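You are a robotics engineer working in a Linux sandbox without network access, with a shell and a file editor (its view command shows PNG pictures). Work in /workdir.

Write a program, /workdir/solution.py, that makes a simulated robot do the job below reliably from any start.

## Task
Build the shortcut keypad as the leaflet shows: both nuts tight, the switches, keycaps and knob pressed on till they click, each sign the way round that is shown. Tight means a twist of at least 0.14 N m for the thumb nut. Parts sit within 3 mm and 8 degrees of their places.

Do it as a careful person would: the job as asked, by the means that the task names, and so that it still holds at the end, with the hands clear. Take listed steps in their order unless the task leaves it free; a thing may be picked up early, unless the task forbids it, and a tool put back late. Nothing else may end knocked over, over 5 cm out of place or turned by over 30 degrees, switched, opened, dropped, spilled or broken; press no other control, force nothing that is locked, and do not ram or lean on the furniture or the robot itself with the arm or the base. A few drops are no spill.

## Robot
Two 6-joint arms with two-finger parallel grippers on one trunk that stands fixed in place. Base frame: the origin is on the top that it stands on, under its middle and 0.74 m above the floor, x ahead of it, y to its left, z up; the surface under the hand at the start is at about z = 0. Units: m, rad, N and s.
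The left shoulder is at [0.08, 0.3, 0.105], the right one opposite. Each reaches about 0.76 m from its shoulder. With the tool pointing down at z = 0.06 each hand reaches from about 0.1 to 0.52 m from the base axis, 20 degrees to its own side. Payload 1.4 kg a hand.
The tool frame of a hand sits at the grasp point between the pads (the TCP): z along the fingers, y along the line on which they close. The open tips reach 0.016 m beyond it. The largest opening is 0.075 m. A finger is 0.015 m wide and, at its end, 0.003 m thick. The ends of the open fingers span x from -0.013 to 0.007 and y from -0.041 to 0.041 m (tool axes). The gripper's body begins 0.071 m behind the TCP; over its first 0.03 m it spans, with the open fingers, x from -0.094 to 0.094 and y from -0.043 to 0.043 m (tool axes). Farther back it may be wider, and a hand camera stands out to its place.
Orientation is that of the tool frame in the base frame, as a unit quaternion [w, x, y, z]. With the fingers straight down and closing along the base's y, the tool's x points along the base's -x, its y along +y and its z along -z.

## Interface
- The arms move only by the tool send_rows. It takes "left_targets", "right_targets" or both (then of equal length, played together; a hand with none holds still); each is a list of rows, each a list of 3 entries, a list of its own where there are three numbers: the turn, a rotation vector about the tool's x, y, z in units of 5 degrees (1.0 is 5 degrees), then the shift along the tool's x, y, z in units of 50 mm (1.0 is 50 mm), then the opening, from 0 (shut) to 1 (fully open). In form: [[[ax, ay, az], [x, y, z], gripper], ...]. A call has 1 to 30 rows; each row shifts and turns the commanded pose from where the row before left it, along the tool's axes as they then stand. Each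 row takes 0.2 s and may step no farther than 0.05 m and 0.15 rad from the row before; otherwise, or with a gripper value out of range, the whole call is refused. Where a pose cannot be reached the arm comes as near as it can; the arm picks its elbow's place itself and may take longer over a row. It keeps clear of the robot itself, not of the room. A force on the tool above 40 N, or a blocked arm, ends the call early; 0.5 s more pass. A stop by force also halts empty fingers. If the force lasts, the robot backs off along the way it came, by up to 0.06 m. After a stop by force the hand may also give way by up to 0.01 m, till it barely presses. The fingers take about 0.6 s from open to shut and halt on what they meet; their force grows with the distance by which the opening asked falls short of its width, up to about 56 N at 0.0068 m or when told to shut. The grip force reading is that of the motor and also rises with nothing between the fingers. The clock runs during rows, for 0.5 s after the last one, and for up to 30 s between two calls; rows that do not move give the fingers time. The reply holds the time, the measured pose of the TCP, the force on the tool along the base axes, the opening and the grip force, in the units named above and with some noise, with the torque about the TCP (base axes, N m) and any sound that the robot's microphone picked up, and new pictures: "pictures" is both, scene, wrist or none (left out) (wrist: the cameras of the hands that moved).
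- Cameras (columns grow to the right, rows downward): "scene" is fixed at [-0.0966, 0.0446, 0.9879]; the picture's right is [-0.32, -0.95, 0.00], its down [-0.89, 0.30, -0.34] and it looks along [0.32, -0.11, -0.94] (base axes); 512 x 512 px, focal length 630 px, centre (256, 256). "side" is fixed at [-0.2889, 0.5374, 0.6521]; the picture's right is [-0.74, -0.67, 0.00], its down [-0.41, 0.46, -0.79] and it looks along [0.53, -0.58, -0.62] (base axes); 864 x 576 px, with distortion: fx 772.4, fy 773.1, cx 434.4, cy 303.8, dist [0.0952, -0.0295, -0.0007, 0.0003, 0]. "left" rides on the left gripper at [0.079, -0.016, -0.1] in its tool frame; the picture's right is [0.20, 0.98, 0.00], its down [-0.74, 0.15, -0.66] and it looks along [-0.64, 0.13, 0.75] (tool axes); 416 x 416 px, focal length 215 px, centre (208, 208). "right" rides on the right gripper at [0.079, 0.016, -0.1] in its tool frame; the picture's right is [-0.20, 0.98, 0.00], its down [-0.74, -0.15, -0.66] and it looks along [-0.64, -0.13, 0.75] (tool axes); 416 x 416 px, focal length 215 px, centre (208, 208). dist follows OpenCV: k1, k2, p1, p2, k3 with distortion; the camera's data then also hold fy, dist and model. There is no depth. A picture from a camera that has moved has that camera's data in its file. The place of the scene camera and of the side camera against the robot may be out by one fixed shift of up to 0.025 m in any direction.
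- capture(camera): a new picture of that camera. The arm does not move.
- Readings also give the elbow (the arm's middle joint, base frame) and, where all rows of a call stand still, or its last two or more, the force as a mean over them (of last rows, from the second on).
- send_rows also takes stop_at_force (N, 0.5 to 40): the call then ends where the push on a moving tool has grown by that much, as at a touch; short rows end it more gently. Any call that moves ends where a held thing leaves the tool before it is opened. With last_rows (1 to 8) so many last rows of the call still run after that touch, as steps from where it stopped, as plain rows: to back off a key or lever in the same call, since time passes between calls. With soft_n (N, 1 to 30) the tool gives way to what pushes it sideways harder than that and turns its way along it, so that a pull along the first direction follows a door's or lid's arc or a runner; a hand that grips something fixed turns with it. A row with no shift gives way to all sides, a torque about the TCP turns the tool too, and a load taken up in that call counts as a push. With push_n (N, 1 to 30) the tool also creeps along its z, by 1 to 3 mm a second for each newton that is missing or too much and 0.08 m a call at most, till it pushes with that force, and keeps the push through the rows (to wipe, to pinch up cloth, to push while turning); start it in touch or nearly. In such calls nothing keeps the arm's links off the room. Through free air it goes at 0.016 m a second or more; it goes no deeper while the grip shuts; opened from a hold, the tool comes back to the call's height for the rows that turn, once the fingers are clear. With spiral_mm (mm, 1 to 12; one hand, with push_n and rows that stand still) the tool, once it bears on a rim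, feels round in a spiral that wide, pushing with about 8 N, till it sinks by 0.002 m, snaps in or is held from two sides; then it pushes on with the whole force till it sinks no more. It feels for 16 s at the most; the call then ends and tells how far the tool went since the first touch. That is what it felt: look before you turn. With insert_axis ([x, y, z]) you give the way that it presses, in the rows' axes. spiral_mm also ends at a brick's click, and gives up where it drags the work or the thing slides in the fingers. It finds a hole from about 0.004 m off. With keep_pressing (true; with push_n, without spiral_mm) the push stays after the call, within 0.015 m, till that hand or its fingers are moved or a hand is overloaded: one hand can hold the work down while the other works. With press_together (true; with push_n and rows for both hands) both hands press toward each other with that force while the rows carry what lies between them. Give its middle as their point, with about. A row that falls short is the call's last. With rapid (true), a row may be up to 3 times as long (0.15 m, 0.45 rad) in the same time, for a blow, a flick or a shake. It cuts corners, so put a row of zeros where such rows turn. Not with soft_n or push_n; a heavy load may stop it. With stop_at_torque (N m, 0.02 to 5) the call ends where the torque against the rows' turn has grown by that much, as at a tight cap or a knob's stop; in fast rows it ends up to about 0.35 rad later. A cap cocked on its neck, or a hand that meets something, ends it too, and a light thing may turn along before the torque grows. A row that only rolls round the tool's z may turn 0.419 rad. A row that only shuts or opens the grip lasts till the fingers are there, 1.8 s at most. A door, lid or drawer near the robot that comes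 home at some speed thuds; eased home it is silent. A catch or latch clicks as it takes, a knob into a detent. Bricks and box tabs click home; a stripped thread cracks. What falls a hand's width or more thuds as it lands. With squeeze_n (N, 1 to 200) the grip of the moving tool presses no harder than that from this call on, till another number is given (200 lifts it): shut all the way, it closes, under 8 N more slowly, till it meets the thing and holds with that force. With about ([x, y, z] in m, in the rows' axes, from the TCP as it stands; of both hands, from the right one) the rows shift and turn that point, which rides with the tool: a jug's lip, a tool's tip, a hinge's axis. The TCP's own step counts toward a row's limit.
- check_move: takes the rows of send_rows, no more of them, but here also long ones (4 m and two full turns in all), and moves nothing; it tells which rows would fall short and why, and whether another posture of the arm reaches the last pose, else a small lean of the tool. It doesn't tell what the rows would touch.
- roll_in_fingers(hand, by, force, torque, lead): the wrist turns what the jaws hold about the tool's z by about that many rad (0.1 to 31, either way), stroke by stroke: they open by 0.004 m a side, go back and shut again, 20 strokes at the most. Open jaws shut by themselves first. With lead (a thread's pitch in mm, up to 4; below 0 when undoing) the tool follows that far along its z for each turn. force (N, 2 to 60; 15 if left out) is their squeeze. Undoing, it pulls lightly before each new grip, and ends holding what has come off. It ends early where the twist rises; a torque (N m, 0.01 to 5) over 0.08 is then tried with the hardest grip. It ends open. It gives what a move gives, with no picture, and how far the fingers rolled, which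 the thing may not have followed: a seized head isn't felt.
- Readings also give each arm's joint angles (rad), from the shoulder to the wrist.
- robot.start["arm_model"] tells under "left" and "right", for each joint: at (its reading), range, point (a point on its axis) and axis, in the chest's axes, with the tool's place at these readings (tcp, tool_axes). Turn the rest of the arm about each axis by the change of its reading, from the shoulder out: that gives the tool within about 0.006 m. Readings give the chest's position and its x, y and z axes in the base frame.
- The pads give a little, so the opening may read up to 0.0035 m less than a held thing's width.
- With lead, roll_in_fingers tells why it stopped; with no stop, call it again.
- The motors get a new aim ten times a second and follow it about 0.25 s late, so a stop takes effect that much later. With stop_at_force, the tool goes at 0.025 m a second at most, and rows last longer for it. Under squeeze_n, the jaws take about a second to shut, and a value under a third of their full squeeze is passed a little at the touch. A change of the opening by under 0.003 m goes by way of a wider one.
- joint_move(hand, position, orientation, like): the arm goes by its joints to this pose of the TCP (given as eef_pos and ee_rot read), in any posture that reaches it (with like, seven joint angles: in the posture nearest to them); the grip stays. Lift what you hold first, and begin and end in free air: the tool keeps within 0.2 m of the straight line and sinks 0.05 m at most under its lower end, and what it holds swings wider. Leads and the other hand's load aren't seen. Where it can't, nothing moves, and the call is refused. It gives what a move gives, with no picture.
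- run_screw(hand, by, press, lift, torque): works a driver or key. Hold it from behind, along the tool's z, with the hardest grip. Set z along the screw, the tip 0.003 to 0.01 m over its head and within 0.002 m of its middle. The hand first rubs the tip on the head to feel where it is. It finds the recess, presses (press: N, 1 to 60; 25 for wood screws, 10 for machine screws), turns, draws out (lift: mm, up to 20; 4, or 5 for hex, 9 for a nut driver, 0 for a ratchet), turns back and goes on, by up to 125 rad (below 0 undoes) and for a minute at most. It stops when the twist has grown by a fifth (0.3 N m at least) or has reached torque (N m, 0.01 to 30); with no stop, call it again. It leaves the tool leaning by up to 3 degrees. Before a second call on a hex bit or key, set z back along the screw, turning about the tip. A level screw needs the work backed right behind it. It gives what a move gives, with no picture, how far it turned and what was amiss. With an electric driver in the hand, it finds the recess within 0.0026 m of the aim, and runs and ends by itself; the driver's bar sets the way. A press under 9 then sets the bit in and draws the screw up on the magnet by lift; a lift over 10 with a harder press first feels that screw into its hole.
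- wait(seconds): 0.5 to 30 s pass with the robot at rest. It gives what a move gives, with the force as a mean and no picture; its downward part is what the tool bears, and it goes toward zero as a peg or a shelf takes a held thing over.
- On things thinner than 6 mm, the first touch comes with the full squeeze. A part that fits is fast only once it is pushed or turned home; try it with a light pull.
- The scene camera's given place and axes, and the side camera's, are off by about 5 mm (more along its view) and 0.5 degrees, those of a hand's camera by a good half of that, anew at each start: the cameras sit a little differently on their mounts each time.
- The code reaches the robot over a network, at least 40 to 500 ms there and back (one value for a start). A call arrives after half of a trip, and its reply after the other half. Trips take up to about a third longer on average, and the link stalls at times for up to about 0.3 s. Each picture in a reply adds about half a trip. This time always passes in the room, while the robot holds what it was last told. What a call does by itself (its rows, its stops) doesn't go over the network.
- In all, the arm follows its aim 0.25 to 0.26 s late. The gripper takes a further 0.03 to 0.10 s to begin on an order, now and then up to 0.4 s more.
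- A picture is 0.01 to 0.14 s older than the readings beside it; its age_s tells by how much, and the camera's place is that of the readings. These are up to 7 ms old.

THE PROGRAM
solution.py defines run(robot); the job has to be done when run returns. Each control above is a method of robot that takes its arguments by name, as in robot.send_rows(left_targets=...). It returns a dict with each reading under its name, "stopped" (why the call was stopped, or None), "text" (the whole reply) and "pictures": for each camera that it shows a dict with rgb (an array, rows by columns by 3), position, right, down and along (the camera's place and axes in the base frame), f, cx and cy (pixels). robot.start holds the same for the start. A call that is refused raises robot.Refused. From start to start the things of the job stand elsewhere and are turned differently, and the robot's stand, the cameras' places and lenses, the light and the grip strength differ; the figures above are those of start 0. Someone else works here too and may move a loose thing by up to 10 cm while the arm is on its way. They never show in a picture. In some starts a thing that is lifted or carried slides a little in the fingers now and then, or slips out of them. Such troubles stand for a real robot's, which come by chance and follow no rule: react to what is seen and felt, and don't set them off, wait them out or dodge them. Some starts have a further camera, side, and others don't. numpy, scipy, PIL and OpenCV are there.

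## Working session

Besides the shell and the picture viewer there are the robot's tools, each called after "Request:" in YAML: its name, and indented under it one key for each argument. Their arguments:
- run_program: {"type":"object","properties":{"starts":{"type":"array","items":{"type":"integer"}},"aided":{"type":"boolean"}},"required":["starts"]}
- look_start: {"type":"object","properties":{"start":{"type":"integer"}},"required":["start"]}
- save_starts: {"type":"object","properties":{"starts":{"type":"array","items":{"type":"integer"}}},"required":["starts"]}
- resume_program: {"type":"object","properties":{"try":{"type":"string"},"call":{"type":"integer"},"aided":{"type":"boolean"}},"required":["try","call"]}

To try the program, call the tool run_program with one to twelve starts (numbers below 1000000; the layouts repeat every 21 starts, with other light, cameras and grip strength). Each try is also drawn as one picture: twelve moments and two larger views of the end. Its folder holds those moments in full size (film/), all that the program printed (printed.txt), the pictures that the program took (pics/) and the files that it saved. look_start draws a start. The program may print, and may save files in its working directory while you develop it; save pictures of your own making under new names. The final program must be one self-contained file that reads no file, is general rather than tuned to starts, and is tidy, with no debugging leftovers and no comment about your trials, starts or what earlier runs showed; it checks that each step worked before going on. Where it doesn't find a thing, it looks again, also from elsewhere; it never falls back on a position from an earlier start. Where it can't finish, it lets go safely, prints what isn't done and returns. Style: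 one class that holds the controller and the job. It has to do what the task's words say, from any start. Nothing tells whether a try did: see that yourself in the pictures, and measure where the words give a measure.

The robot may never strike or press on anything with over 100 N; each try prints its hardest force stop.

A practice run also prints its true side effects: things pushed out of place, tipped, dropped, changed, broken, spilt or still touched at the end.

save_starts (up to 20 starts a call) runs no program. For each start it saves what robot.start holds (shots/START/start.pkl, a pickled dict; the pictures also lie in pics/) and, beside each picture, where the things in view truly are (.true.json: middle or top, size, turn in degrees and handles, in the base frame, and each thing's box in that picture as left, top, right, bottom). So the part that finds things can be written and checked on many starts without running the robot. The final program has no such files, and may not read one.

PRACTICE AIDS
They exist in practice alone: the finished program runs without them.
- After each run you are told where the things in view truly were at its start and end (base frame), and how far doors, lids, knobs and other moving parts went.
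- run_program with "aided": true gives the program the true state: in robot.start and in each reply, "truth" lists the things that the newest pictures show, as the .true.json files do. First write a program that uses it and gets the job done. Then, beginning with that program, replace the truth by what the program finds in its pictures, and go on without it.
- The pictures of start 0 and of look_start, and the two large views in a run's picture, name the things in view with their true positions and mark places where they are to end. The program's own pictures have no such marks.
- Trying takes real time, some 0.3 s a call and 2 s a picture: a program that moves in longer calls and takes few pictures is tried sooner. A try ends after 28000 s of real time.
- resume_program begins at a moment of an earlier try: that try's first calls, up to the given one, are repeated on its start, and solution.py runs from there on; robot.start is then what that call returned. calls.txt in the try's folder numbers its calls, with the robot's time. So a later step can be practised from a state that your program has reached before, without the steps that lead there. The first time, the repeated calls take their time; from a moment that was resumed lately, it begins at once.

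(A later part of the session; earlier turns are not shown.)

```bash
cd /workdir && ls && wc -l src/*.py
```

```text
__pycache__
a1.py
a10.py
a11.py
a12.py
a13.py
a14.py
a15.py
a16.py
a17.py
a18.py
a19.py
a2.py
a20.py
a21.py
a22.py
a23.py
a24.py
a25.py
a3.py
a4.py
a5.py
a6.py
a7.py
a8.py
a9.py
ba.py
base.pkl
base.py
board.pkl
cal0.pkl
calib0.py
ctl.py
dev.py
dv.py
e1.py
e2.py
ed.py
finger.pkl
hard.pkl
kp.py
last.py
lg.py
lg2.py
lv.sh
meds.pkl
mk.sh
mont.py
o.txt
o1.pkl
o1.txt
o2.pkl
o2.txt
pics
plate.pkl
rp.py
runs
shots
small.pkl
solution.py
src
st
start0
t1.py
t10.py
t11.py
t12.py
t13.py
t14.py
t15.py
t16.py
t17.py
t18.py
t19.py
t2.py
t20.py
t21.py
t22.py
t3.py
t4.py
t5.py
t6.py
t7.py
t8.py
t9.py
truth.py
vf.py
view
views0.pkl
vis0.py
   62 src/00_head.py
   89 src/10_math.py
  129 src/15_shapes.py
  214 src/20_arm.py
  218 src/30_camera.py
  168 src/40_find.py
  161 src/50_plan.py
  280 src/60_handle.py
   34 src/70_job.py
 1355 total
```

```bash
cd /workdir && cat src/00_head.py src/10_math.py src/15_shapes.py
```

```text
"""Builds the shortcut keypad with two soft arms and their hand cameras.

Lengths are in m and angles in rad, except in the tables of shapes, which are in mm.
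A pose is a 4 x 4 matrix.  The keypad's frame lies on the table midway between its studs,
with x toward the knob and y away from the wooden strip.
"""
import itertools
import re

import cv2
import numpy as np
from numpy.linalg import inv, norm
from scipy.ndimage import maximum_filter
from scipy.signal import fftconvolve
from scipy.spatial import ConvexHull, cKDTree
from scipy.spatial.transform import Rotation

MM = 1e-3
DEG = np.pi / 180
JOINTS = [0, 1, 3, 4, 5, 6]
FULL_GAP = 0.075
FLAT = [0, 0, 1, 0, 0, -1]
DOWN = np.diag([-1.0, 1.0, -1.0, 1.0])

# Friction: how far a joint trails its aim while it moves, and how far it may at rest.
SLIDE = np.array([3.5, 7, 4.5, 5, 5, 5]) * 1e-3
STICK = np.array([8, 18, 10, 13, 13, 13]) * 1e-3
BACKLASH = np.array([2.2, 0, 0, 0, 0, 0]) * 1e-3
STIFFNESS = np.array([80, 80, 80, 10, 10, 10])
LINK_MASSES = np.array([0, 1.3, 1.2, 0.4, 0.4, 0.7])

# Errors of an arm, usual value and spread.  The rows: joint offsets, sag per N m of gravity,
# twist of the arm's foot, twist of the camera's mount.
USUAL_ERRORS = np.array([[0, 0, 24, 0, 0, 0], [0, 1.2, 0, 24, 35, 0],
                         [0, 0, 0, 0, -14, 0], [0, 0, 0, 0, 0, 0]]) * 1e-3
ERROR_SPREAD = np.array([[25, 20, 20, 55, 40, 35], [0, 1, 1.5, 6, 10, 0],
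                         [8, 8, 6, 8, 8, 0], [0.4, 0.4, 0.4, 3, 3, 3]]) * 1e-3

# Joint angles of the views over the table; the same angles give the mirrored pose on the right.
SURVEY = [[-0.9, -0.4, 1.9, 1.4, 1.8, -1.7], [-0.1, -0.3, 1.9, 1.4, 1.9, -1.5],
          [0.9, 0.0, 1.8, 1.3, 2.0, -1.8], [1.1, -0.3, 1.9, 1.4, 1.7, -1.3],
          [0.9, 0.4, 1.2, 1.35, 1.6, 0.0], [0.6, -0.2, 1.9, 1.3, 1.3, 1.4],
          [0.5, -0.3, 2.0, 1.3, 1.1, 1.9], [0.3, -0.3, 2.0, 1.3, 1.3, 1.8],
          [-0.7, -0.3, 1.9, 1.0, 1.3, 1.8], [-0.9, 0.0, 1.8, 1.3, 1.1, 1.7],
          [-1.6, -0.3, 2.0, 1.3, 1.2, 1.5], [-1.3, -0.3, 1.8, 1.4, 1.3, 1.1]]
PARK = np.array([-0.9, -0.1, 1.7, 1.4, 1.57, 0.0])

# Outlines of the left hand's fingers as its camera sees them: x, outward from the pad, z.
FINGERS = np.array([[[13.1, 15.9, -47.7], [9.7, 6.2, -17.2], [5.2, 3.1, 15.2],
                     [5.2, 0.3, 15.2], [-8.3, -0.1, 11.6], [-41.0, 0.8, -36.6]],
                    [[12.8, 13.4, -48.1], [9.5, 4.6, -16.4], [5.8, 2.9, 14.8],
                     [5.8, 0.1, 14.8], [-7.2, 0.4, 15.3], [-41.9, -0.5, -36.1]]]) * MM
# Cross sections of a finger from its tip up: z, least x, greatest x, thickness.
FINGER_SECTIONS = np.array([[15.2, -8, 5.5, 3], [-17, -29, 9.6, 5.5],
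                            [-48, -46, 13, 15], [-68, -50, 16, 29]]) * MM
TIP = 15.2 * MM
PAD = -1.3 * MM
CRUISE = 0.085
OPENING = 15 * MM
HOVER = 35 * MM
GIVE = 0.1 * MM
HOPS = [(0, 0), (0, 0), (1.2, 0), (-1.2, 0), (0, 1.2), (0, -1.2), (2, 1), (-2, -1), (2, -1), (-2, 1)]


class Record:
    """A plain bundle of named values."""

    def __init__(self, **values):
        vars(self).update(values)


def turn(vector):
    """Rotation matrices of rotation vectors."""
    vector = np.asarray(vector, float)
    angle = norm(vector, axis=-1)[..., None, None] + 1e-30
    skew = np.cross(np.eye(3), vector[..., None, :]) / angle
    return np.eye(3) + np.sin(angle) * skew + (1 - np.cos(angle)) * skew @ skew


def frame(rotation, position):
    """Poses of rotations and positions."""
    rotation, position = np.asarray(rotation, float), np.asarray(position, float)
    pose = np.zeros(np.broadcast_shapes(rotation.shape[:-2], position.shape[:-1]) + (4, 4))
    pose[..., :3, :3], pose[..., :3, 3], pose[..., 3, 3] = rotation, position, 1
    return pose


def twist(vector):
    """Poses of six numbers: a shift and a rotation vector."""
    vector = np.asarray(vector, float)
    return frame(turn(vector[..., 3:]), vector[..., :3])


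def untwist(pose):
    return np.r_[pose[:3, 3], Rotation.from_matrix(pose[:3, :3]).as_rotvec()]


def level(x=0.0, y=0.0, z=0.0, yaw=0.0):
    """Poses that are only shifted and turned about z."""
    return twist(np.stack(np.broadcast_arrays(x, y, z, 0, 0, yaw), -1))


def heading(pose):
    return np.arctan2(pose[..., 1, 0], pose[..., 0, 0])


def wrap(angle):
    return (angle + np.pi) % (2 * np.pi) - np.pi


def levelled(pose):
    return level(*pose[:3, 3], heading(pose))


def at_height(pose, z):
    return level(0, 0, z - pose[2, 3]) @ pose


def backed(tool, distance):
    """A pose of the tool, drawn back along its fingers."""
    return tool @ level(z=-distance)


def carry(pose, points):
    """The points of a frame, seen from outside it."""
    return points @ np.swapaxes(pose[..., :3, :3], -1, -2) + pose[..., None, :3, 3]


def unit(vectors):
    return vectors / (norm(vectors, axis=-1, keepdims=True) + 1e-12)


def span(half, step):
    """Even steps from -half to half."""
    return np.linspace(-half, half, 2 * round(half / step) + 1)


def grid(*ranges):
    """All combinations of the ranges' values, one row for each range."""
    return np.reshape(np.meshgrid(*ranges, indexing='ij'), (len(ranges), -1))


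def edge_points(corners, counts):
    """Points spread along a line through the corners, each with the line's direction."""
    points = [a + np.outer((np.arange(n) + 1) / (n + 1), b - a)
              for a, b, n in zip(corners, corners[1:], counts)]
    return np.vstack(points), np.repeat(unit(np.diff(corners, axis=0)), counts, axis=0)


def correlate(image, kernel):
    return fftconvolve(image, kernel[::-1, ::-1].conj(), 'same').real


def oblong(length, width, z=0.0, x=0.0, y=0.0, corner=0.0):
    """The corners of a rectangle, which may be cut off."""
    a, b = length / 2, width / 2
    half = [[a, corner - b], [a, b - corner], [a - corner, b], [corner - a, b]] if corner else [[a, -b], [a, b]]
    return np.array([[x + sign * u, y + sign * v, z] for sign in (1, -1) for u, v in half])


def circle(diameter, z=0.0, x=0.0, count=24):
    angles = np.arange(count) * 2 * np.pi / count
    return np.c_[x + diameter / 2 * np.cos(angles), diameter / 2 * np.sin(angles), np.full(count, z)]


def drawn(corners, step=1.5):
    """The edges of a flat figure: rows of point, direction, and the normals of the faces that meet there."""
    corners = np.vstack([corners, corners[0]])
    points, tangents = edge_points(corners, np.ceil(norm(np.diff(corners, axis=0), axis=1) / step).astype(int))
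    return np.c_[points * MM, tangents, np.tile(FLAT, (len(points), 1))]


def solid(*rings, step=1.5):
    """The edges of the convex body round these corners; each one shows only where it is on the outline."""
    hull, rows = ConvexHull(np.vstack(rings)), []
    normals = hull.equations[:, :3]
    for face, corner in np.ndindex(hull.neighbors.shape):
        other, ends = hull.neighbors[face, corner], hull.points[np.delete(hull.simplices[face], corner)]
        if other > face and normals[face] @ normals[other] < 0.999:
            points, tangents = edge_points(ends, [int(np.ceil(norm(ends[1] - ends[0]) / step))])
            rows.append(np.c_[points * MM, tangents, np.tile(np.r_[normals[face], normals[other]], (len(points), 1))])
    return np.vstack(rows)


def sign(*halves, upright=False):
    """The edges of a keycap's sign, from one half of each of its figures."""
    figures = [np.array(half + [(x, -y) for x, y in half[::-1] if y]) for half in halves]
    return [drawn(np.c_[figure[:, ::-1] if upright else figure, [10.2] * len(figure)], 1.2) for figure in figures]


def part(name, kind, colour, x=0.0, edges=()):
    """A part, with x as its place along the keypad.  Its frame lies in the middle of its underside."""
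    return Record(name=name, kind=kind, colour=np.array(colour), x=x * MM, pose=None, slot=None,
                  shape=np.vstack([*kind.edges, *edges]))


def likeness(colours, wanted):
    """How like a wanted colour these are, from 0 to 1.  Light and glare change much but the hue."""
    chroma, own = ((rgb @ np.exp(2j * np.pi / 3 * np.arange(3))) for rgb in (colours, wanted))
    change = (chroma - own) * np.exp(-1j * np.angle(own))
    shade = np.log((colours.mean(-1) + 20) / (wanted.mean() + 20))
    misfit = np.stack([change.real / (20 + 0.6 * abs(own)), change.imag / (18 + 0.12 * abs(own)), shade / 0.85])
    return 1 / (1 + norm(misfit, axis=0) ** 4)


def kind(size, turns, edges, patch=None, handle=0, latch=0, force=3, **lengths):
    """What parts of a kind share.  So many turns leave it the same, and its patch has the part's colour.

    handle, width, tips: where along it the fingers hold it, how far apart, and how far above its underside.
    entry, seat: the height of its underside where it first meets the keypad, and where it ends.
    """
    low, high = np.array(size).T * MM
    patch = np.array(patch or size).T * MM
    return Record(middle=(low + high) / 2, half=(high - low) / 2, top=high[2], turns=turns, edges=edges,
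                  patch=Record(middle=patch.mean(0), half=(patch[1] - patch[0]) / 2), long=high[0] > 0.1,
                  handle=handle * MM, latch=latch * MM, force=force,
                  **{name: length * MM for name, length in lengths.items()})


def block(length, width, height):
    return [(-length / 2, length / 2), (-width / 2, width / 2), (0, height)]


SLOTS = [-60, -36, -12, 12, 36, 60]
STUDS = [-95, 95]
BASE = kind([(-113, 113), (-45, 29), (0, 12)], 1,
            [solid(oblong(222, 72, 3, y=-8), oblong(224.7, 74, 12.7, y=-8), step=6),
             drawn(np.array([[-112, -31, 13.2], [112, -31, 13.2]]), 12),
             *(solid(circle(13, 14.5, x, 16), circle(13, 18, x, 16), step=2) for x in STUDS),
             *(solid(circle(5.2, 19, x, 12), circle(5.2, 36.2, x, 12)) for x in STUDS)],
            patch=[(-113, 113), (-44, -31), (0, 12)], seat=0)
BOARD = kind(block(210, 44, 2), 1,
             [solid(oblong(209.8, 43.8, 0), oblong(209.8, 43.8, 2), step=5),
              *(drawn(oblong(4.5, 2.8, 2, x, 13), 2.5) for x in SLOTS),
              *(drawn(oblong(2.8, 2.8, 2, x)) for x in SLOTS[:5]),
              solid(oblong(11.3, 11.3, 2, SLOTS[5]), oblong(11.3, 11.3, 8.8, SLOTS[5]), step=2),
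              solid(circle(6, 9, SLOTS[5], 12), circle(6, 18, SLOTS[5], 12), step=2),
              *(drawn(circle(13, 3.5, x, 16), 4) for x in STUDS)],
             handle=SLOTS[5], width=11.3, tips=4, entry=37, seat=18)
PLATE = kind(block(214, 48, 4), 2,
             [drawn(oblong(214, 48, 4, corner=2), 5),
              *(drawn(oblong(14.2, 14.2, 4, x), 4) for x in SLOTS),
              *(drawn(circle(5.8, 4, x, 8), 4) for x in STUDS)], width=48, tips=-3, entry=37, seat=21)
NUT = kind(block(21, 21, 13), 0,
           [solid(circle(21.5, 3.3), circle(21.5, 12.8), step=3), drawn(circle(5.4, 12.8, 0, 8), 4)],
           width=21.5, tips=4, entry=37, seat=29.7)
SWITCH = kind(block(15, 15, 16), 4,
              [solid(oblong(13.4, 13.4), oblong(15.8, 15.8, 8.5), oblong(12.3, 12.3, 12), step=2)],
              width=15.5, tips=7, entry=25, seat=19.7, force=15)
CAP = kind(block(17.5, 17.5, 11), 1,
           [solid(oblong(18.5, 18.5, corner=1), oblong(15.5, 15.5, 10, corner=1), step=2)],
           width=18, tips=3, entry=35.7, seat=31.5, force=15)
KNOB = kind(block(21, 21, 17), 0, [solid(circle(21.2), circle(21, 15.8), step=3)],
            width=21, tips=5, entry=36.5, seat=28, force=15)


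MAST = solid(circle(100, 0, count=32), circle(100, 42, count=32), step=5)


def leaflet():
    """The parts in the order in which the leaflet has them put together."""
    return [part('base', BASE, (160, 118, 88)),
            part('board', BOARD, (66, 136, 86)),
            part('plate', PLATE, (190, 198, 205)),
            part('first nut', NUT, (122, 102, 33), STUDS[0]),
            part('second nut', NUT, (122, 102, 33), STUDS[1]),
            part('red switch', SWITCH, (173, 57, 52), SLOTS[0]),
            part('blue switch', SWITCH, (52, 101, 180), SLOTS[1]),
            part('yellow switch', SWITCH, (218, 196, 58), SLOTS[2]),
            part('green switch', SWITCH, (55, 126, 70), SLOTS[3]),
            part('brown switch', SWITCH, (115, 83, 61), SLOTS[4]),
            part('teal keycap', CAP, (70, 156, 155), SLOTS[0],
                 sign([(-4.2, 3.7), (-2.2, 3.7)], [(-2.6, 0), (3.9, 3.9)])),
            part('orange keycap', CAP, (233, 141, 60), SLOTS[1], sign([(-2.5, 3.4), (3.9, 0)])),
            part('purple keycap', CAP, (135, 105, 186), SLOTS[2],
                 sign([(-5.1, 3.8), (0.2, 0)], [(-0.4, 3.8), (5.2, 0)])),
            part('pink keycap', CAP, (236, 164, 194), SLOTS[3], sign([(-3.8, 1.5), (-1.2, 1.5), (2.8, 4.2)])),
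            part('cream keycap', CAP, (210, 210, 196), SLOTS[4],
                 sign([(-3.7, 4.2), (-2.3, 4.2)], [(-0.6, 4.1), (4.2, 0)], upright=True)),
            part('knob', KNOB, (34, 36, 40), SLOTS[5])]
```

```bash
cd /workdir && cat src/20_arm.py src/30_camera.py
```

```text
class Stuck(Exception):
    """The job cannot go on."""


class Mishap(Exception):
    """A step went wrong and may be tried again."""


class KeypadBuilder:
    """The controller of both arms, and the job."""

    def __init__(self, robot):
        self.robot = robot
        self.reply = robot.start
        self.arms = [self.make_arm('left', 1), self.make_arm('right', -1)]
        self.sounds = []
        self.views = []
        self.things = leaflet()
        self.base, self.board, self.plate = self.things[:3]
        self.base.slot = np.eye(4)
        self.fixtures = []
        self.clutter = None
        self.busy = None

    def note(self, *what):
        pass

    # ------------------------------------------------------------------ kinematics

    def make_arm(self, name, side):
        start = self.robot.start
        model, picture = start['arm_model'][name], start['pictures'][name]
        chest = np.array([0, 0, start['chest position'][2]])
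        home = np.array(model['at'])[JOINTS]
        tool_axes = Rotation.from_matrix(np.array(model['tool_axes']).T).as_matrix()
        camera_axes = np.c_[picture['right'], picture['down'], picture['along']]
        camera = frame(Rotation.from_matrix(camera_axes).as_matrix(), picture['position'])
        tcp = frame(tool_axes, model['tcp'] + chest)
        lens = np.array([[picture['f'], 0, picture['cx'] - 0.5],
                         [0, picture['f'], picture['cy'] - 0.5], [0, 0, 1]])
        return Record(name=name, side=side, home=home, limits=np.array(model['range'])[JOINTS],
                      points=np.array(model['point'])[JOINTS] + chest,
                      axes=unit(np.array(model['axis'])[JOINTS]), tcp=tcp, lens=lens,
                      mount=inv(tcp) @ camera, errors=USUAL_ERRORS.copy(), motor=home.copy(),
                      link=home.copy(), aim=home.copy(), opening=1.0, gap=FULL_GAP, load=None, hold=None)

    @staticmethod
    def chain(arm, joints):
        """The tool's pose as the motors tell it, with each joint's axis and a point on it."""
        spins = turn(arm.axes * (joints - arm.home)[..., None])
        steps = frame(spins, arm.points - (spins @ arm.points[..., None])[..., 0])
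        poses = np.stack(list(itertools.accumulate(np.moveaxis(steps, -3, 0), np.matmul)), -3)
        axes = (poses[..., :3, :3] @ arm.axes[..., None])[..., 0]
        points = (poses[..., :3, :3] @ arm.points[..., None])[..., 0] + poses[..., :3, 3]
        return poses[..., 5, :, :] @ arm.tcp, axes, points

    def jacobian(self, arm, joints, offset=np.eye(4)):
        tcp, axes, points = self.chain(arm, joints)
        shifts = np.cross(axes, (tcp @ offset)[..., None, :3, 3] - points)
        return np.swapaxes(np.concatenate([shifts, axes], -1), -1, -2)

    def tool(self, arm, joints=None, errors=None):
        """The tool's true pose: the joints are off, and they sag under the links' weight."""
        joints = arm.link if joints is None else joints
        offset, sag, foot, _ = np.moveaxis(arm.errors if errors is None else errors, -2, 0)
        tcp, axes, points = self.chain(arm, joints)
        middles = points.copy()
        middles[..., 1:3, :] = (points[..., 1:3, :] + points[..., 2:4, :]) / 2
        middles[..., 5, :] = (tcp @ [-0.04, 0, -0.12, 1])[..., :3]
        beyond = np.triu(np.tile(LINK_MASSES, (6, 1)))
        levers = beyond @ middles - beyond.sum(1)[:, None] * points
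        torques = (axes * np.cross(levers, [0, 0, -9.81])).sum(-1)
        return twist(foot) @ self.chain(arm, joints + offset + sag * torques)[0]

    def solve(self, arm, goal, margin=0.03):
        """The joints that truly put the tool at the goals, and which goals they reach."""
        wrist = goal @ [-0.044, 0, -0.166, 1]
        bearing = np.arctan2(wrist[..., 1] - arm.points[0, 1], wrist[..., 0] - arm.points[0, 0])
        roll = wrap(np.arctan2(-goal[..., 0, 1], goal[..., 1, 1]) - bearing)
        joints = np.stack(np.broadcast_arrays(-bearing * arm.side, 0.3, 1.6, 1.2, 1.57, roll * arm.side), -1)
        for _ in range(12):
            pose = self.tool(arm, joints)
            skew = np.cross(pose[..., :3, :3], goal[..., :3, :3], axis=-2).sum(-1) / 2
            error = np.concatenate([(goal - pose)[..., :3, 3], skew], -1)
            if abs(error).max() < 1e-5:
                break
            jacobian = self.jacobian(arm, joints)
            flipped = np.swapaxes(jacobian, -1, -2)
            step = np.linalg.solve(flipped @ jacobian + 1e-6 * np.eye(6), flipped @ error[..., None])[..., 0]
            joints = joints + step / np.maximum(1, abs(step).max(-1, keepdims=True) / 0.5)
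        inside = (joints > arm.limits[:, 0] + margin) & (joints < arm.limits[:, 1] - margin)
        return joints, inside.all(-1) & (abs(error).max(-1) < 2e-4)

    # ------------------------------------------------------------------ motion

    def read_joints(self, arm):
        """The joint readings, made finer by the reading of the tool's pose."""
        joints = np.array(self.reply[arm.name + '_joint angles'])[JOINTS]
        w, x, y, z = self.reply[arm.name + '_ee_rot']
        pose = self.chain(arm, joints)[0]
        error = np.r_[self.reply[arm.name + '_eef_pos'] - pose[:3, 3],
                      (Rotation.from_quat([x, y, z, w]) * Rotation.from_matrix(pose[:3, :3].T)).as_rotvec()]
        weights = 1 / np.repeat([5e-5, 6e-4], 3)
        system = self.jacobian(arm, joints) * weights[:, None]
        return joints + np.linalg.solve(system.T @ system + np.eye(6) / 5e-4 ** 2, system.T @ (error * weights))

    def rows(self, arm, path):
        poses = self.chain(arm, np.vstack([arm.aim, path]))[0]
        steps = [untwist(step) for step in inv(poses[:-1]) @ poses[1:]]
        return [[(step[3:] / (5 * DEG)).tolist(), (step[:3] / 0.05).tolist(), arm.opening] for step in steps]

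    def send(self, arm, path, free=True, look=False, **options):
        """Plays joint aims, one a row.  In free air, a joint cannot trail by more than friction holds."""
        path = list(path) + [path[-1]] * look
        if len(path) > 30:
            self.send(arm, path[:24], free, **options)
            return self.send(arm, path[24:], free, look, **options)
        self.reply = self.robot.send_rows(**{arm.name + '_targets': self.rows(arm, path)},
                                          pictures='wrist' if look else 'none', **options)
        self.sounds += re.findall('snap|click|pop|thud|crack', str(self.reply.get('heard', '')))
        motor = self.read_joints(arm)
        moved, lag = motor - arm.motor, path[-1] - motor
        short = any('out of reach' in key for key in self.reply)
        if self.reply['stopped']:
            lag = 0 * lag
        elif free or short:
            slid = abs(moved) > 0.003 + 2 * BACKLASH
            lag = np.clip(lag, np.where(slid & (moved > 0), 0.3 * SLIDE, -STICK),
                          np.where(slid & (moved < 0), -0.3 * SLIDE, STICK))
        arm.motor, arm.aim = motor, motor + lag
        arm.link = np.clip(arm.link, motor - BACKLASH, motor + BACKLASH)
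        arm.gap = self.reply[arm.name + '_finger_gap']
        if arm.load and arm.gap < arm.load.kind.width - 5 * MM:
            raise Mishap('the %s slipped out of the fingers' % arm.load.name)
        if self.reply['stopped'] and 'stop_at_torque' not in options:
            raise Mishap('the %s arm was stopped: %s' % (arm.name, self.reply['stopped']))
        if short:
            self.note('short', [value for key, value in self.reply.items() if 'out of reach' in key])
        return self.make_view(arm) if look else None

    def route(self, arm, stops, pace=1.0):
        """Aims on straight lines in joint space, the last beyond the goal by what friction will take."""
        last = stops[-1] - ([arm.link] + list(stops))[-2]
        stops, path = [arm.aim, *stops[:-1], stops[-1] + np.tanh(last / 0.01) * (SLIDE + BACKLASH)], []
        for start, goal in zip(stops, stops[1:]):
            poses = self.chain(arm, np.linspace(start, goal, 21))[0]
            steps = np.array([untwist(step) for step in inv(poses[:-1]) @ poses[1:]]) * 20
            count = max(norm(steps[:, :3], axis=1).max() / 0.04, norm(steps[:, 3:], axis=1).max() / 0.135)
            path += [*np.linspace(start, goal, int(count / pace) + 2)[1:], goal]
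        return path[:-1]

    def glide(self, arm, joints, pace=1.0, **options):
        return self.send(arm, self.route(arm, [joints], pace), rapid=pace > 1, **options)

    def move(self, arm, pose, **options):
        return self.glide(arm, self.above(arm, pose)[0], **options)

    def above(self, arm, pose, rise=0.0):
        """The joints for poses raised by so much; where the wrist would end its range, the tool tips outward."""
        pose = level(0, 0, rise) @ pose
        across = unit(np.cross(pose[..., :3, 3] - arm.points[0], [0, 0, 1]))
        joints, reached = self.solve(arm, pose)
        for _ in range(6):
            excess = np.clip(joints[..., 3:4] - arm.limits[3, 1] + 0.05, 0, 0.3)
            if excess.max() < 0.015:
                break
            pose = frame(turn(across * excess) @ pose[..., :3, :3], pose[..., :3, 3])
            joints, reached = self.solve(arm, pose)
        return joints, reached

    def grip(self, arm, gap, **options):
        arm.opening = float(np.clip(gap / FULL_GAP, 0, 1))
        return self.send(arm, [arm.aim], free=False, **options)

    def landing(self, arm, offset, height, joints=None):
        """The joints that bring a frame on the tool to a height by the shoulder alone."""
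        joints = (arm.link if joints is None else joints).copy()
        for _ in range(3):
            joints[1] += (height - (self.tool(arm, joints) @ offset)[2, 3]) / self.jacobian(arm, joints, offset)[2, 1]
        return joints

    def trim(self, arm, offset, goal, tolerance, lever=0.01, sinking=False):
        """Nudges single joints past their friction till a frame on the tool is at the goal, or would be after
        sinking.  A turn about z counts by how far it moves the end of the lever."""
        for _ in range(10):
            joints = self.landing(arm, offset, goal[2, 3]) if sinking else arm.link
            pose, jacobian = self.tool(arm, joints) @ offset, self.jacobian(arm, joints, offset)
            error = np.r_[(goal - pose)[:3, 3], 0, 0, wrap(heading(goal) - heading(pose))]
            used = [0, 1, 2, 5] if abs(error[5]) * lever > 2 * tolerance else [0, 1, 2]
            step = np.zeros(6)
            step[used] = np.linalg.solve(jacobian[np.ix_(used, used)], error[used])
            step[1] *= not sinking
            needed = abs(step) * np.r_[norm(jacobian[:3 - sinking, :5], axis=0), 1] > tolerance
            self.note('  trim', error[[0, 1, 2, 5]] / MM, step / MM, (arm.aim - arm.motor) / MM)
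            way, lag = np.sign(step), arm.aim - arm.motor
            if not needed.any() or (abs(lag) > 1.6 * STICK).any():
                break
            slack = way * (arm.link - arm.motor) + BACKLASH
            nudge = np.maximum(way * lag + np.maximum(0.6 * abs(step), 0.0012), SLIDE + slack + abs(step))
            self.send(arm, [arm.motor + np.where(needed, way * nudge, lag * [1, 0.3, 0.3, 0.3, 0.3, 0.3])], free=False)

    def sink(self, arm, offset, height, **options):
        """Lowers a frame on the tool by the shoulder alone, so that the other joints stay as they are."""
        start = arm.motor + (arm.aim - arm.motor) * [0.6, 1, 0, 0.3, 0.3, 0.3]
        end, shoulder = start.copy(), self.landing(arm, offset, height)[1]
        end[1] = shoulder + SLIDE[1] * np.sign(shoulder - arm.link[1])
        return self.send(arm, np.linspace(start, end, 3), free=False, **options)

    def press(self, arm, pose, force, pace=0.3, **options):
        """Aims at a pose and so far beyond it that the tool pushes straight down with a force."""
        joints = self.above(arm, pose)[0]
        return self.glide(arm, joints - force * self.jacobian(arm, joints)[2] / STIFFNESS, pace, free=False, **options)

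    # ------------------------------------------------------------------ pictures

    def make_view(self, arm):
        view = Record(arm=arm, image=np.asarray(self.reply['pictures'][arm.name]['rgb'], np.float32),
                      joints=arm.link.copy(), gap=arm.gap)
        self.place_view(view)
        return view

    def place_view(self, view):
        """Works out where a picture was taken from, and which of its pixels the gripper leaves free."""
        arm = view.arm
        view.tool = self.tool(arm, view.joints)
        view.camera = view.tool @ twist(arm.errors[3]) @ arm.mount
        view.free = np.zeros(view.image.shape[:2], np.uint8)
        view.free[3:int(0.69 * len(view.free)), 3:-3] = 1
        for side, pair in itertools.product((-1, 1), zip(FINGER_SECTIONS, FINGER_SECTIONS[1:])):
            corners = [[x, side * (view.gap / 2 + y), z] for z, low, high, thick in pair
                       for x in (low - MM, high + MM) for y in (-0.6 * MM, thick + MM)]
            self.cover(view, carry(view.tool, np.array(corners) + [0, 0, MM]))

    @staticmethod
    def project(view, points):
        seen = carry(inv(view.camera), points) @ view.arm.lens.T
        return seen[..., :2] / np.maximum(seen[..., 2:], 1e-3)

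    def cover(self, view, points):
        hull = cv2.convexHull(self.project(view, points).clip(-2000, 2000).astype(np.float32))
        cv2.fillConvexPoly(view.free, hull.round().astype(np.int32), 0)

    @staticmethod
    def flatten(view, plane, size, pixel):
        """The picture as if seen from straight above a plane (rows along y), and each pixel's worth."""
        width, height = size
        to_plane = np.array([[pixel, 0, -pixel * (width - 1) / 2], [0, pixel, -pixel * (height - 1) / 2],
                             [0, 0, 0], [0, 0, 1]])
        to_camera = (inv(view.camera) @ plane @ to_plane)[:3]
        warp = view.arm.lens @ to_camera
        image = cv2.warpPerspective(view.image, warp, size, flags=cv2.WARP_INVERSE_MAP | cv2.INTER_CUBIC)
        free = cv2.warpPerspective(view.free, warp, size, flags=cv2.WARP_INVERSE_MAP | cv2.INTER_NEAREST)
        columns, rows = np.arange(width, dtype=np.float32), np.arange(height, dtype=np.float32)[:, None]
        x, y, z = (a * columns + b * rows + c for a, b, c in to_camera.astype(np.float32))
        distance = np.sqrt(x * x + y * y + z * z)
        above = (inv(plane) @ view.camera)[2, 3]
        return image, free * (z > 0) * (distance < 0.45) * np.float32(above * 0.25 ** 2) / distance ** 3

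    def find_edges(self, view, points, tangents, reach):
        """For points of a model: how far off the best edge lies, along which normal, and how clear it is."""
        pixels = self.project(view, points)
        along = unit(self.project(view, points + 1e-4 * tangents) - pixels)
        normals = np.c_[along[:, 1], -along[:, 0]]
        offsets = np.arange(-reach - 1, reach + 1.01, 0.25)
        grid = pixels[:, None] + normals[:, None] * offsets[:, None]
        profile = sum(cv2.remap(view.image, (grid + shift * along[:, None]).astype(np.float32), None,
                                cv2.INTER_CUBIC) for shift in (-0.8, 0, 0.8)) / 3
        slope, offsets = norm(profile[:, 4:] - profile[:, :-4], axis=2), offsets[3:-3]
        before, middle, after = slope[:, :-2], slope[:, 1:-1], slope[:, 2:]
        merit = (middle >= before) * (middle > after) * np.sqrt(middle) * np.exp(-0.5 * (offsets / reach) ** 2)
        best = np.arange(len(points)), merit.argmax(1)
        fraction = (before - after)[best] / np.minimum((before - 2 * middle + after)[best], -1e-6) / 2
        weight = (merit[best] > 0) * middle[best] / (middle[best] + 10)
        return offsets[best[1]] + 0.25 * fraction.clip(-1, 1), normals, weight

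    def visible(self, view, shape, poses):
        """The pixels of a shape's edge points at these poses, and which of them the camera can see."""
        pixels = self.project(view, carry(poses, shape[:, :3])).clip(0, len(view.free) - 1)
        column, row = np.moveaxis(pixels.round().astype(int), -1, 0)
        sight = (inv(poses) @ view.camera)[..., None, :3, 3] - shape[:, :3]
        outline = (sight * shape[:, 6:9]).sum(-1) * (sight * shape[:, 9:]).sum(-1) < 0
        return pixels, outline & (view.free[row, column] > 0)

    def score(self, views, shape, poses, blur=1.0):
        """How well a shape's edges lie on the pictures' edges at each of the poses, from 0 to 1."""
        total, count = 0.0, 0.05 * len(shape)
        for view in views:
            smooth = cv2.GaussianBlur(view.image, (0, 0), blur) * blur
            pixels, seen = self.visible(view, shape, poses)
            along = unit(self.project(view, carry(poses, shape[:, :3] + 1e-4 * shape[:, 3:6])) - pixels)
            down, right = (cv2.remap(slope, pixels.astype(np.float32), None, cv2.INTER_LINEAR)
                           for slope in np.gradient(smooth, axis=(0, 1)))
            across = norm(right * along[..., 1:] - down * along[..., :1], axis=-1)
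            aslant = norm(right * along[..., :1] + down * along[..., 1:], axis=-1)
            total = total + (seen * np.sqrt(across / (across + 2 * aslant + 4))).sum(-1)
            count = count + seen.sum(-1)
        return (total / count) ** 2

    def search(self, views, shape, poses, spread, blur=1.0):
        """Fits a shape from the best of many rough poses; gives the pose and its score."""
        scores = np.concatenate([self.score(views, shape, part, blur)
                                 for part in np.array_split(poses, len(poses) // 2000 + 1)])
        fits = np.array([self.track(views, shape, poses[i], spread, (3, 2, 1.5, 1.5)) for i in np.argsort(-scores)[:3]])
        scores = self.score(views, shape, fits, 0.7)
        return fits[scores.argmax()], scores.max()

    def track(self, views, shape, pose, spread, reaches):
        """Fits a shape's edges to the pictures.  The spread (mm and degrees, in the shape's frame) says how
        far the pose may be off."""
        spread = np.asarray(spread) * np.repeat([MM, DEG], 3)
        change = np.zeros(6)
        for reach in reaches:
            slopes, offsets, weights, now = [], [], [], pose @ twist(change * spread)
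            for view in views:
                seen = self.visible(view, shape, now)[1]
                if seen.sum() < 4:
                    continue
                offset, normals, weight = self.find_edges(
                    view, carry(now, shape[seen, :3]), shape[seen, 3:6] @ now[:3, :3].T, reach)
                nudged = pose @ twist((change + 1e-3 * np.eye(7, 6, -1)) * spread)
                moved = (self.project(view, carry(nudged, shape[seen, :3])) * normals).sum(-1)
                slopes.append((moved[1:] - moved[0]).T / 1e-3)
                offsets.append(offset)
                weights.append(weight)
            if not slopes:
                return pose
            slope, offset, weight = np.vstack(slopes), np.concatenate(offsets), np.concatenate(weights)
            step, scale = np.zeros(6), 0.25 * reach
            for _ in range(4):
                trust = weight / (scale ** 2 + (offset - slope @ step) ** 2)
                step = np.linalg.solve(slope.T @ (slope * trust[:, None]) + np.eye(6),
                                       slope.T @ (trust * offset) - change)
            change = change + step
        return pose @ twist(change * spread)

    # ------------------------------------------------------------------ calibration

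    def calibrate_mount(self, arm):
        """Finds the camera's place on the hand from the open fingers, which all its pictures have in common."""
        views = [view for view in self.views if view.arm is arm]
        still = Record(arm=arm, image=np.median([view.image for view in views], 0), camera=arm.mount,
                       free=np.ones_like(views[0].free))
        edges = [edge_points((corners + [0, FULL_GAP / 2, 0]) * [1, side * arm.side, 1], [10, 8, 2, 3, 14])
                 for side, corners in zip((-1, 1), FINGERS)]
        points, tangents = (np.vstack(part) for part in zip(*edges))
        seen = inv(arm.mount)
        shape = np.c_[carry(seen, points), tangents @ seen[:3, :3].T, np.tile(FLAT, (len(points), 1))]
        shifts = level(*grid(span(4.5, 0.75), span(4.5, 0.75), span(12, 1.5)) * MM)
        pose, fitting = self.search([still], shape, arm.mount @ shifts, [1, 1, 3, 0.2, 0.2, 0.2], 1.5)
        arm.mount = arm.mount @ inv(pose) @ arm.mount
        return fitting

    def match_features(self):
        """Pairs of rays from two pictures that point at the same bit of the table or of what lies on it."""
        sift = cv2.SIFT_create(600, contrastThreshold=0.008)
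        found, matches = [], []
        for view in self.views:
            middle = view.camera[:2, 3] + 0.1 * view.camera[:2, 2]
            image, worth = self.flatten(view, level(*middle), (560, 560), MM)
            grey = cv2.cvtColor(image, cv2.COLOR_RGB2GRAY).clip(0, 255).astype(np.uint8)
            mask = cv2.erode((worth > 0.2).astype(np.uint8), np.ones((15, 15)), borderValue=0)
            keys = list({key.pt: key for key in sift.detect(grey, mask) if key.size < 16}.values())
            for key in keys:
                key.angle = 0
            keys, looks = sift.compute(grey, keys)
            if len(keys) > 2:
                places = middle + (np.array([key.pt for key in keys]) - 279.75) * MM
                rays = carry(inv(view.camera), np.c_[places, np.zeros(len(keys))])
                found.append((view, places, rays, np.sqrt(looks / looks.sum(1, keepdims=True))))
        for (a, (_, places, rays, looks)), (b, other) in itertools.combinations(enumerate(found), 2):
            unlike = np.sqrt(np.maximum(2 - 2 * looks @ other[3].T, 0))
            unlike[abs(places[:, None] - other[1]).max(2) > 0.06] = 0.75
            partner, (best, second) = unlike.argmin(1), np.partition(unlike, 1, axis=1).T[:2]
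            mutual = unlike.argmin(0)[partner] == np.arange(len(partner))
            for i in np.flatnonzero(mutual & (best < 0.8 * second) & (best < 0.5)):
                matches.append(((a, b), (rays[i], other[2][partner[i]])))
        return [entry[0] for entry in found], *(np.array(part) for part in zip(*matches))

    def calibrate_arms(self):
        """Fits both arms' errors so that matched rays meet, the lowest of them on the table."""
        views, pairs, rays = self.match_features()
        spread = np.array([ERROR_SPREAD] * 2)
        basis = np.diag(spread.ravel())[spread.ravel() > 0].reshape(-1, *spread.shape)
        state = np.zeros(len(basis))
        for scale in np.array([20, 16, 12, 8, 5, 3, 2, 1.5, 1, 1, 0.7, 0.7, 0.5, 0.5]) * MM:
            nudged = state + 1e-4 * np.eye(len(state) + 1, len(state), -1)
            errors = USUAL_ERRORS + np.tensordot(nudged, basis, 1)
            cameras = np.zeros((len(errors), len(views), 4, 4))
            for arm, own in zip(self.arms, np.moveaxis(errors[:, None], 2, 0)):
                index = [i for i, view in enumerate(views) if view.arm is arm]
                joints = np.array([views[i].joints for i in index])
                cameras[:, index] = self.tool(arm, joints, own) @ twist(own[..., 3, :]) @ arm.mount
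            directions = np.einsum('...ij,...j', cameras[:, :, :3, :3][:, pairs], rays)
            slants, eyes = directions[..., :2] / directions[..., 2:], cameras[:, :, :3, 3][:, pairs]
            hits = eyes[..., :2] - slants * eyes[..., 2:]
            apart, parallax = hits[:, :, 0] - hits[:, :, 1], unit(slants[:, :, 0] - slants[:, :, 1])
            misses = np.stack([(apart * parallax).sum(-1),
                               apart[..., 0] * parallax[..., 1] - apart[..., 1] * parallax[..., 0]], -1)
            sunk, aside = misses[0].T
            height = -sunk / (norm(slants[0, :, 0] - slants[0, :, 1], axis=1) + 1e-9)
            meet = (abs(height - 0.01) < 0.025 + 5 * scale) / (1 + (aside / scale) ** 2) ** 2
            cells = np.unique((hits[0, :, 0] // 0.02).clip(-99, 99) @ [1000, 1], return_inverse=True)[1]
            meet = meet / (1 + np.bincount(cells, meet)[cells] / 15)
            low = meet / (1 + (sunk / (scale * np.where(sunk > 0, 4, 1))) ** 2) ** 2
            weight = np.c_[low, meet].ravel() / max(scale / 2, 0.5 * MM) ** 2
            slope = (misses[1:] - misses[0]).reshape(len(state), -1).T / 1e-4
            state = state - np.linalg.solve(slope.T @ (slope * weight[:, None]) + np.eye(len(state)),
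                                            slope.T @ (weight * misses[0].ravel()) + state)
        for arm, own in zip(self.arms, USUAL_ERRORS + np.tensordot(state, basis, 1)):
            arm.errors = own
        return np.mean(abs(aside) < MM)

    def calibrate(self):
        fingers = [self.calibrate_mount(arm) for arm in self.arms]
        for _ in range(2):
            for view in self.views:
                self.place_view(view)
            agreeing = self.calibrate_arms()
        for view in self.views:
            self.place_view(view)
        return fingers, agreeing

    def survey(self):
        for arm in self.arms:
            self.views.append(self.send(arm, [arm.aim], look=True))
            self.glide(arm, PARK)
        for arm in self.arms:
            for joints in SURVEY:
                self.views.append(self.glide(arm, np.array(joints), look=True))
            self.glide(arm, PARK)
```

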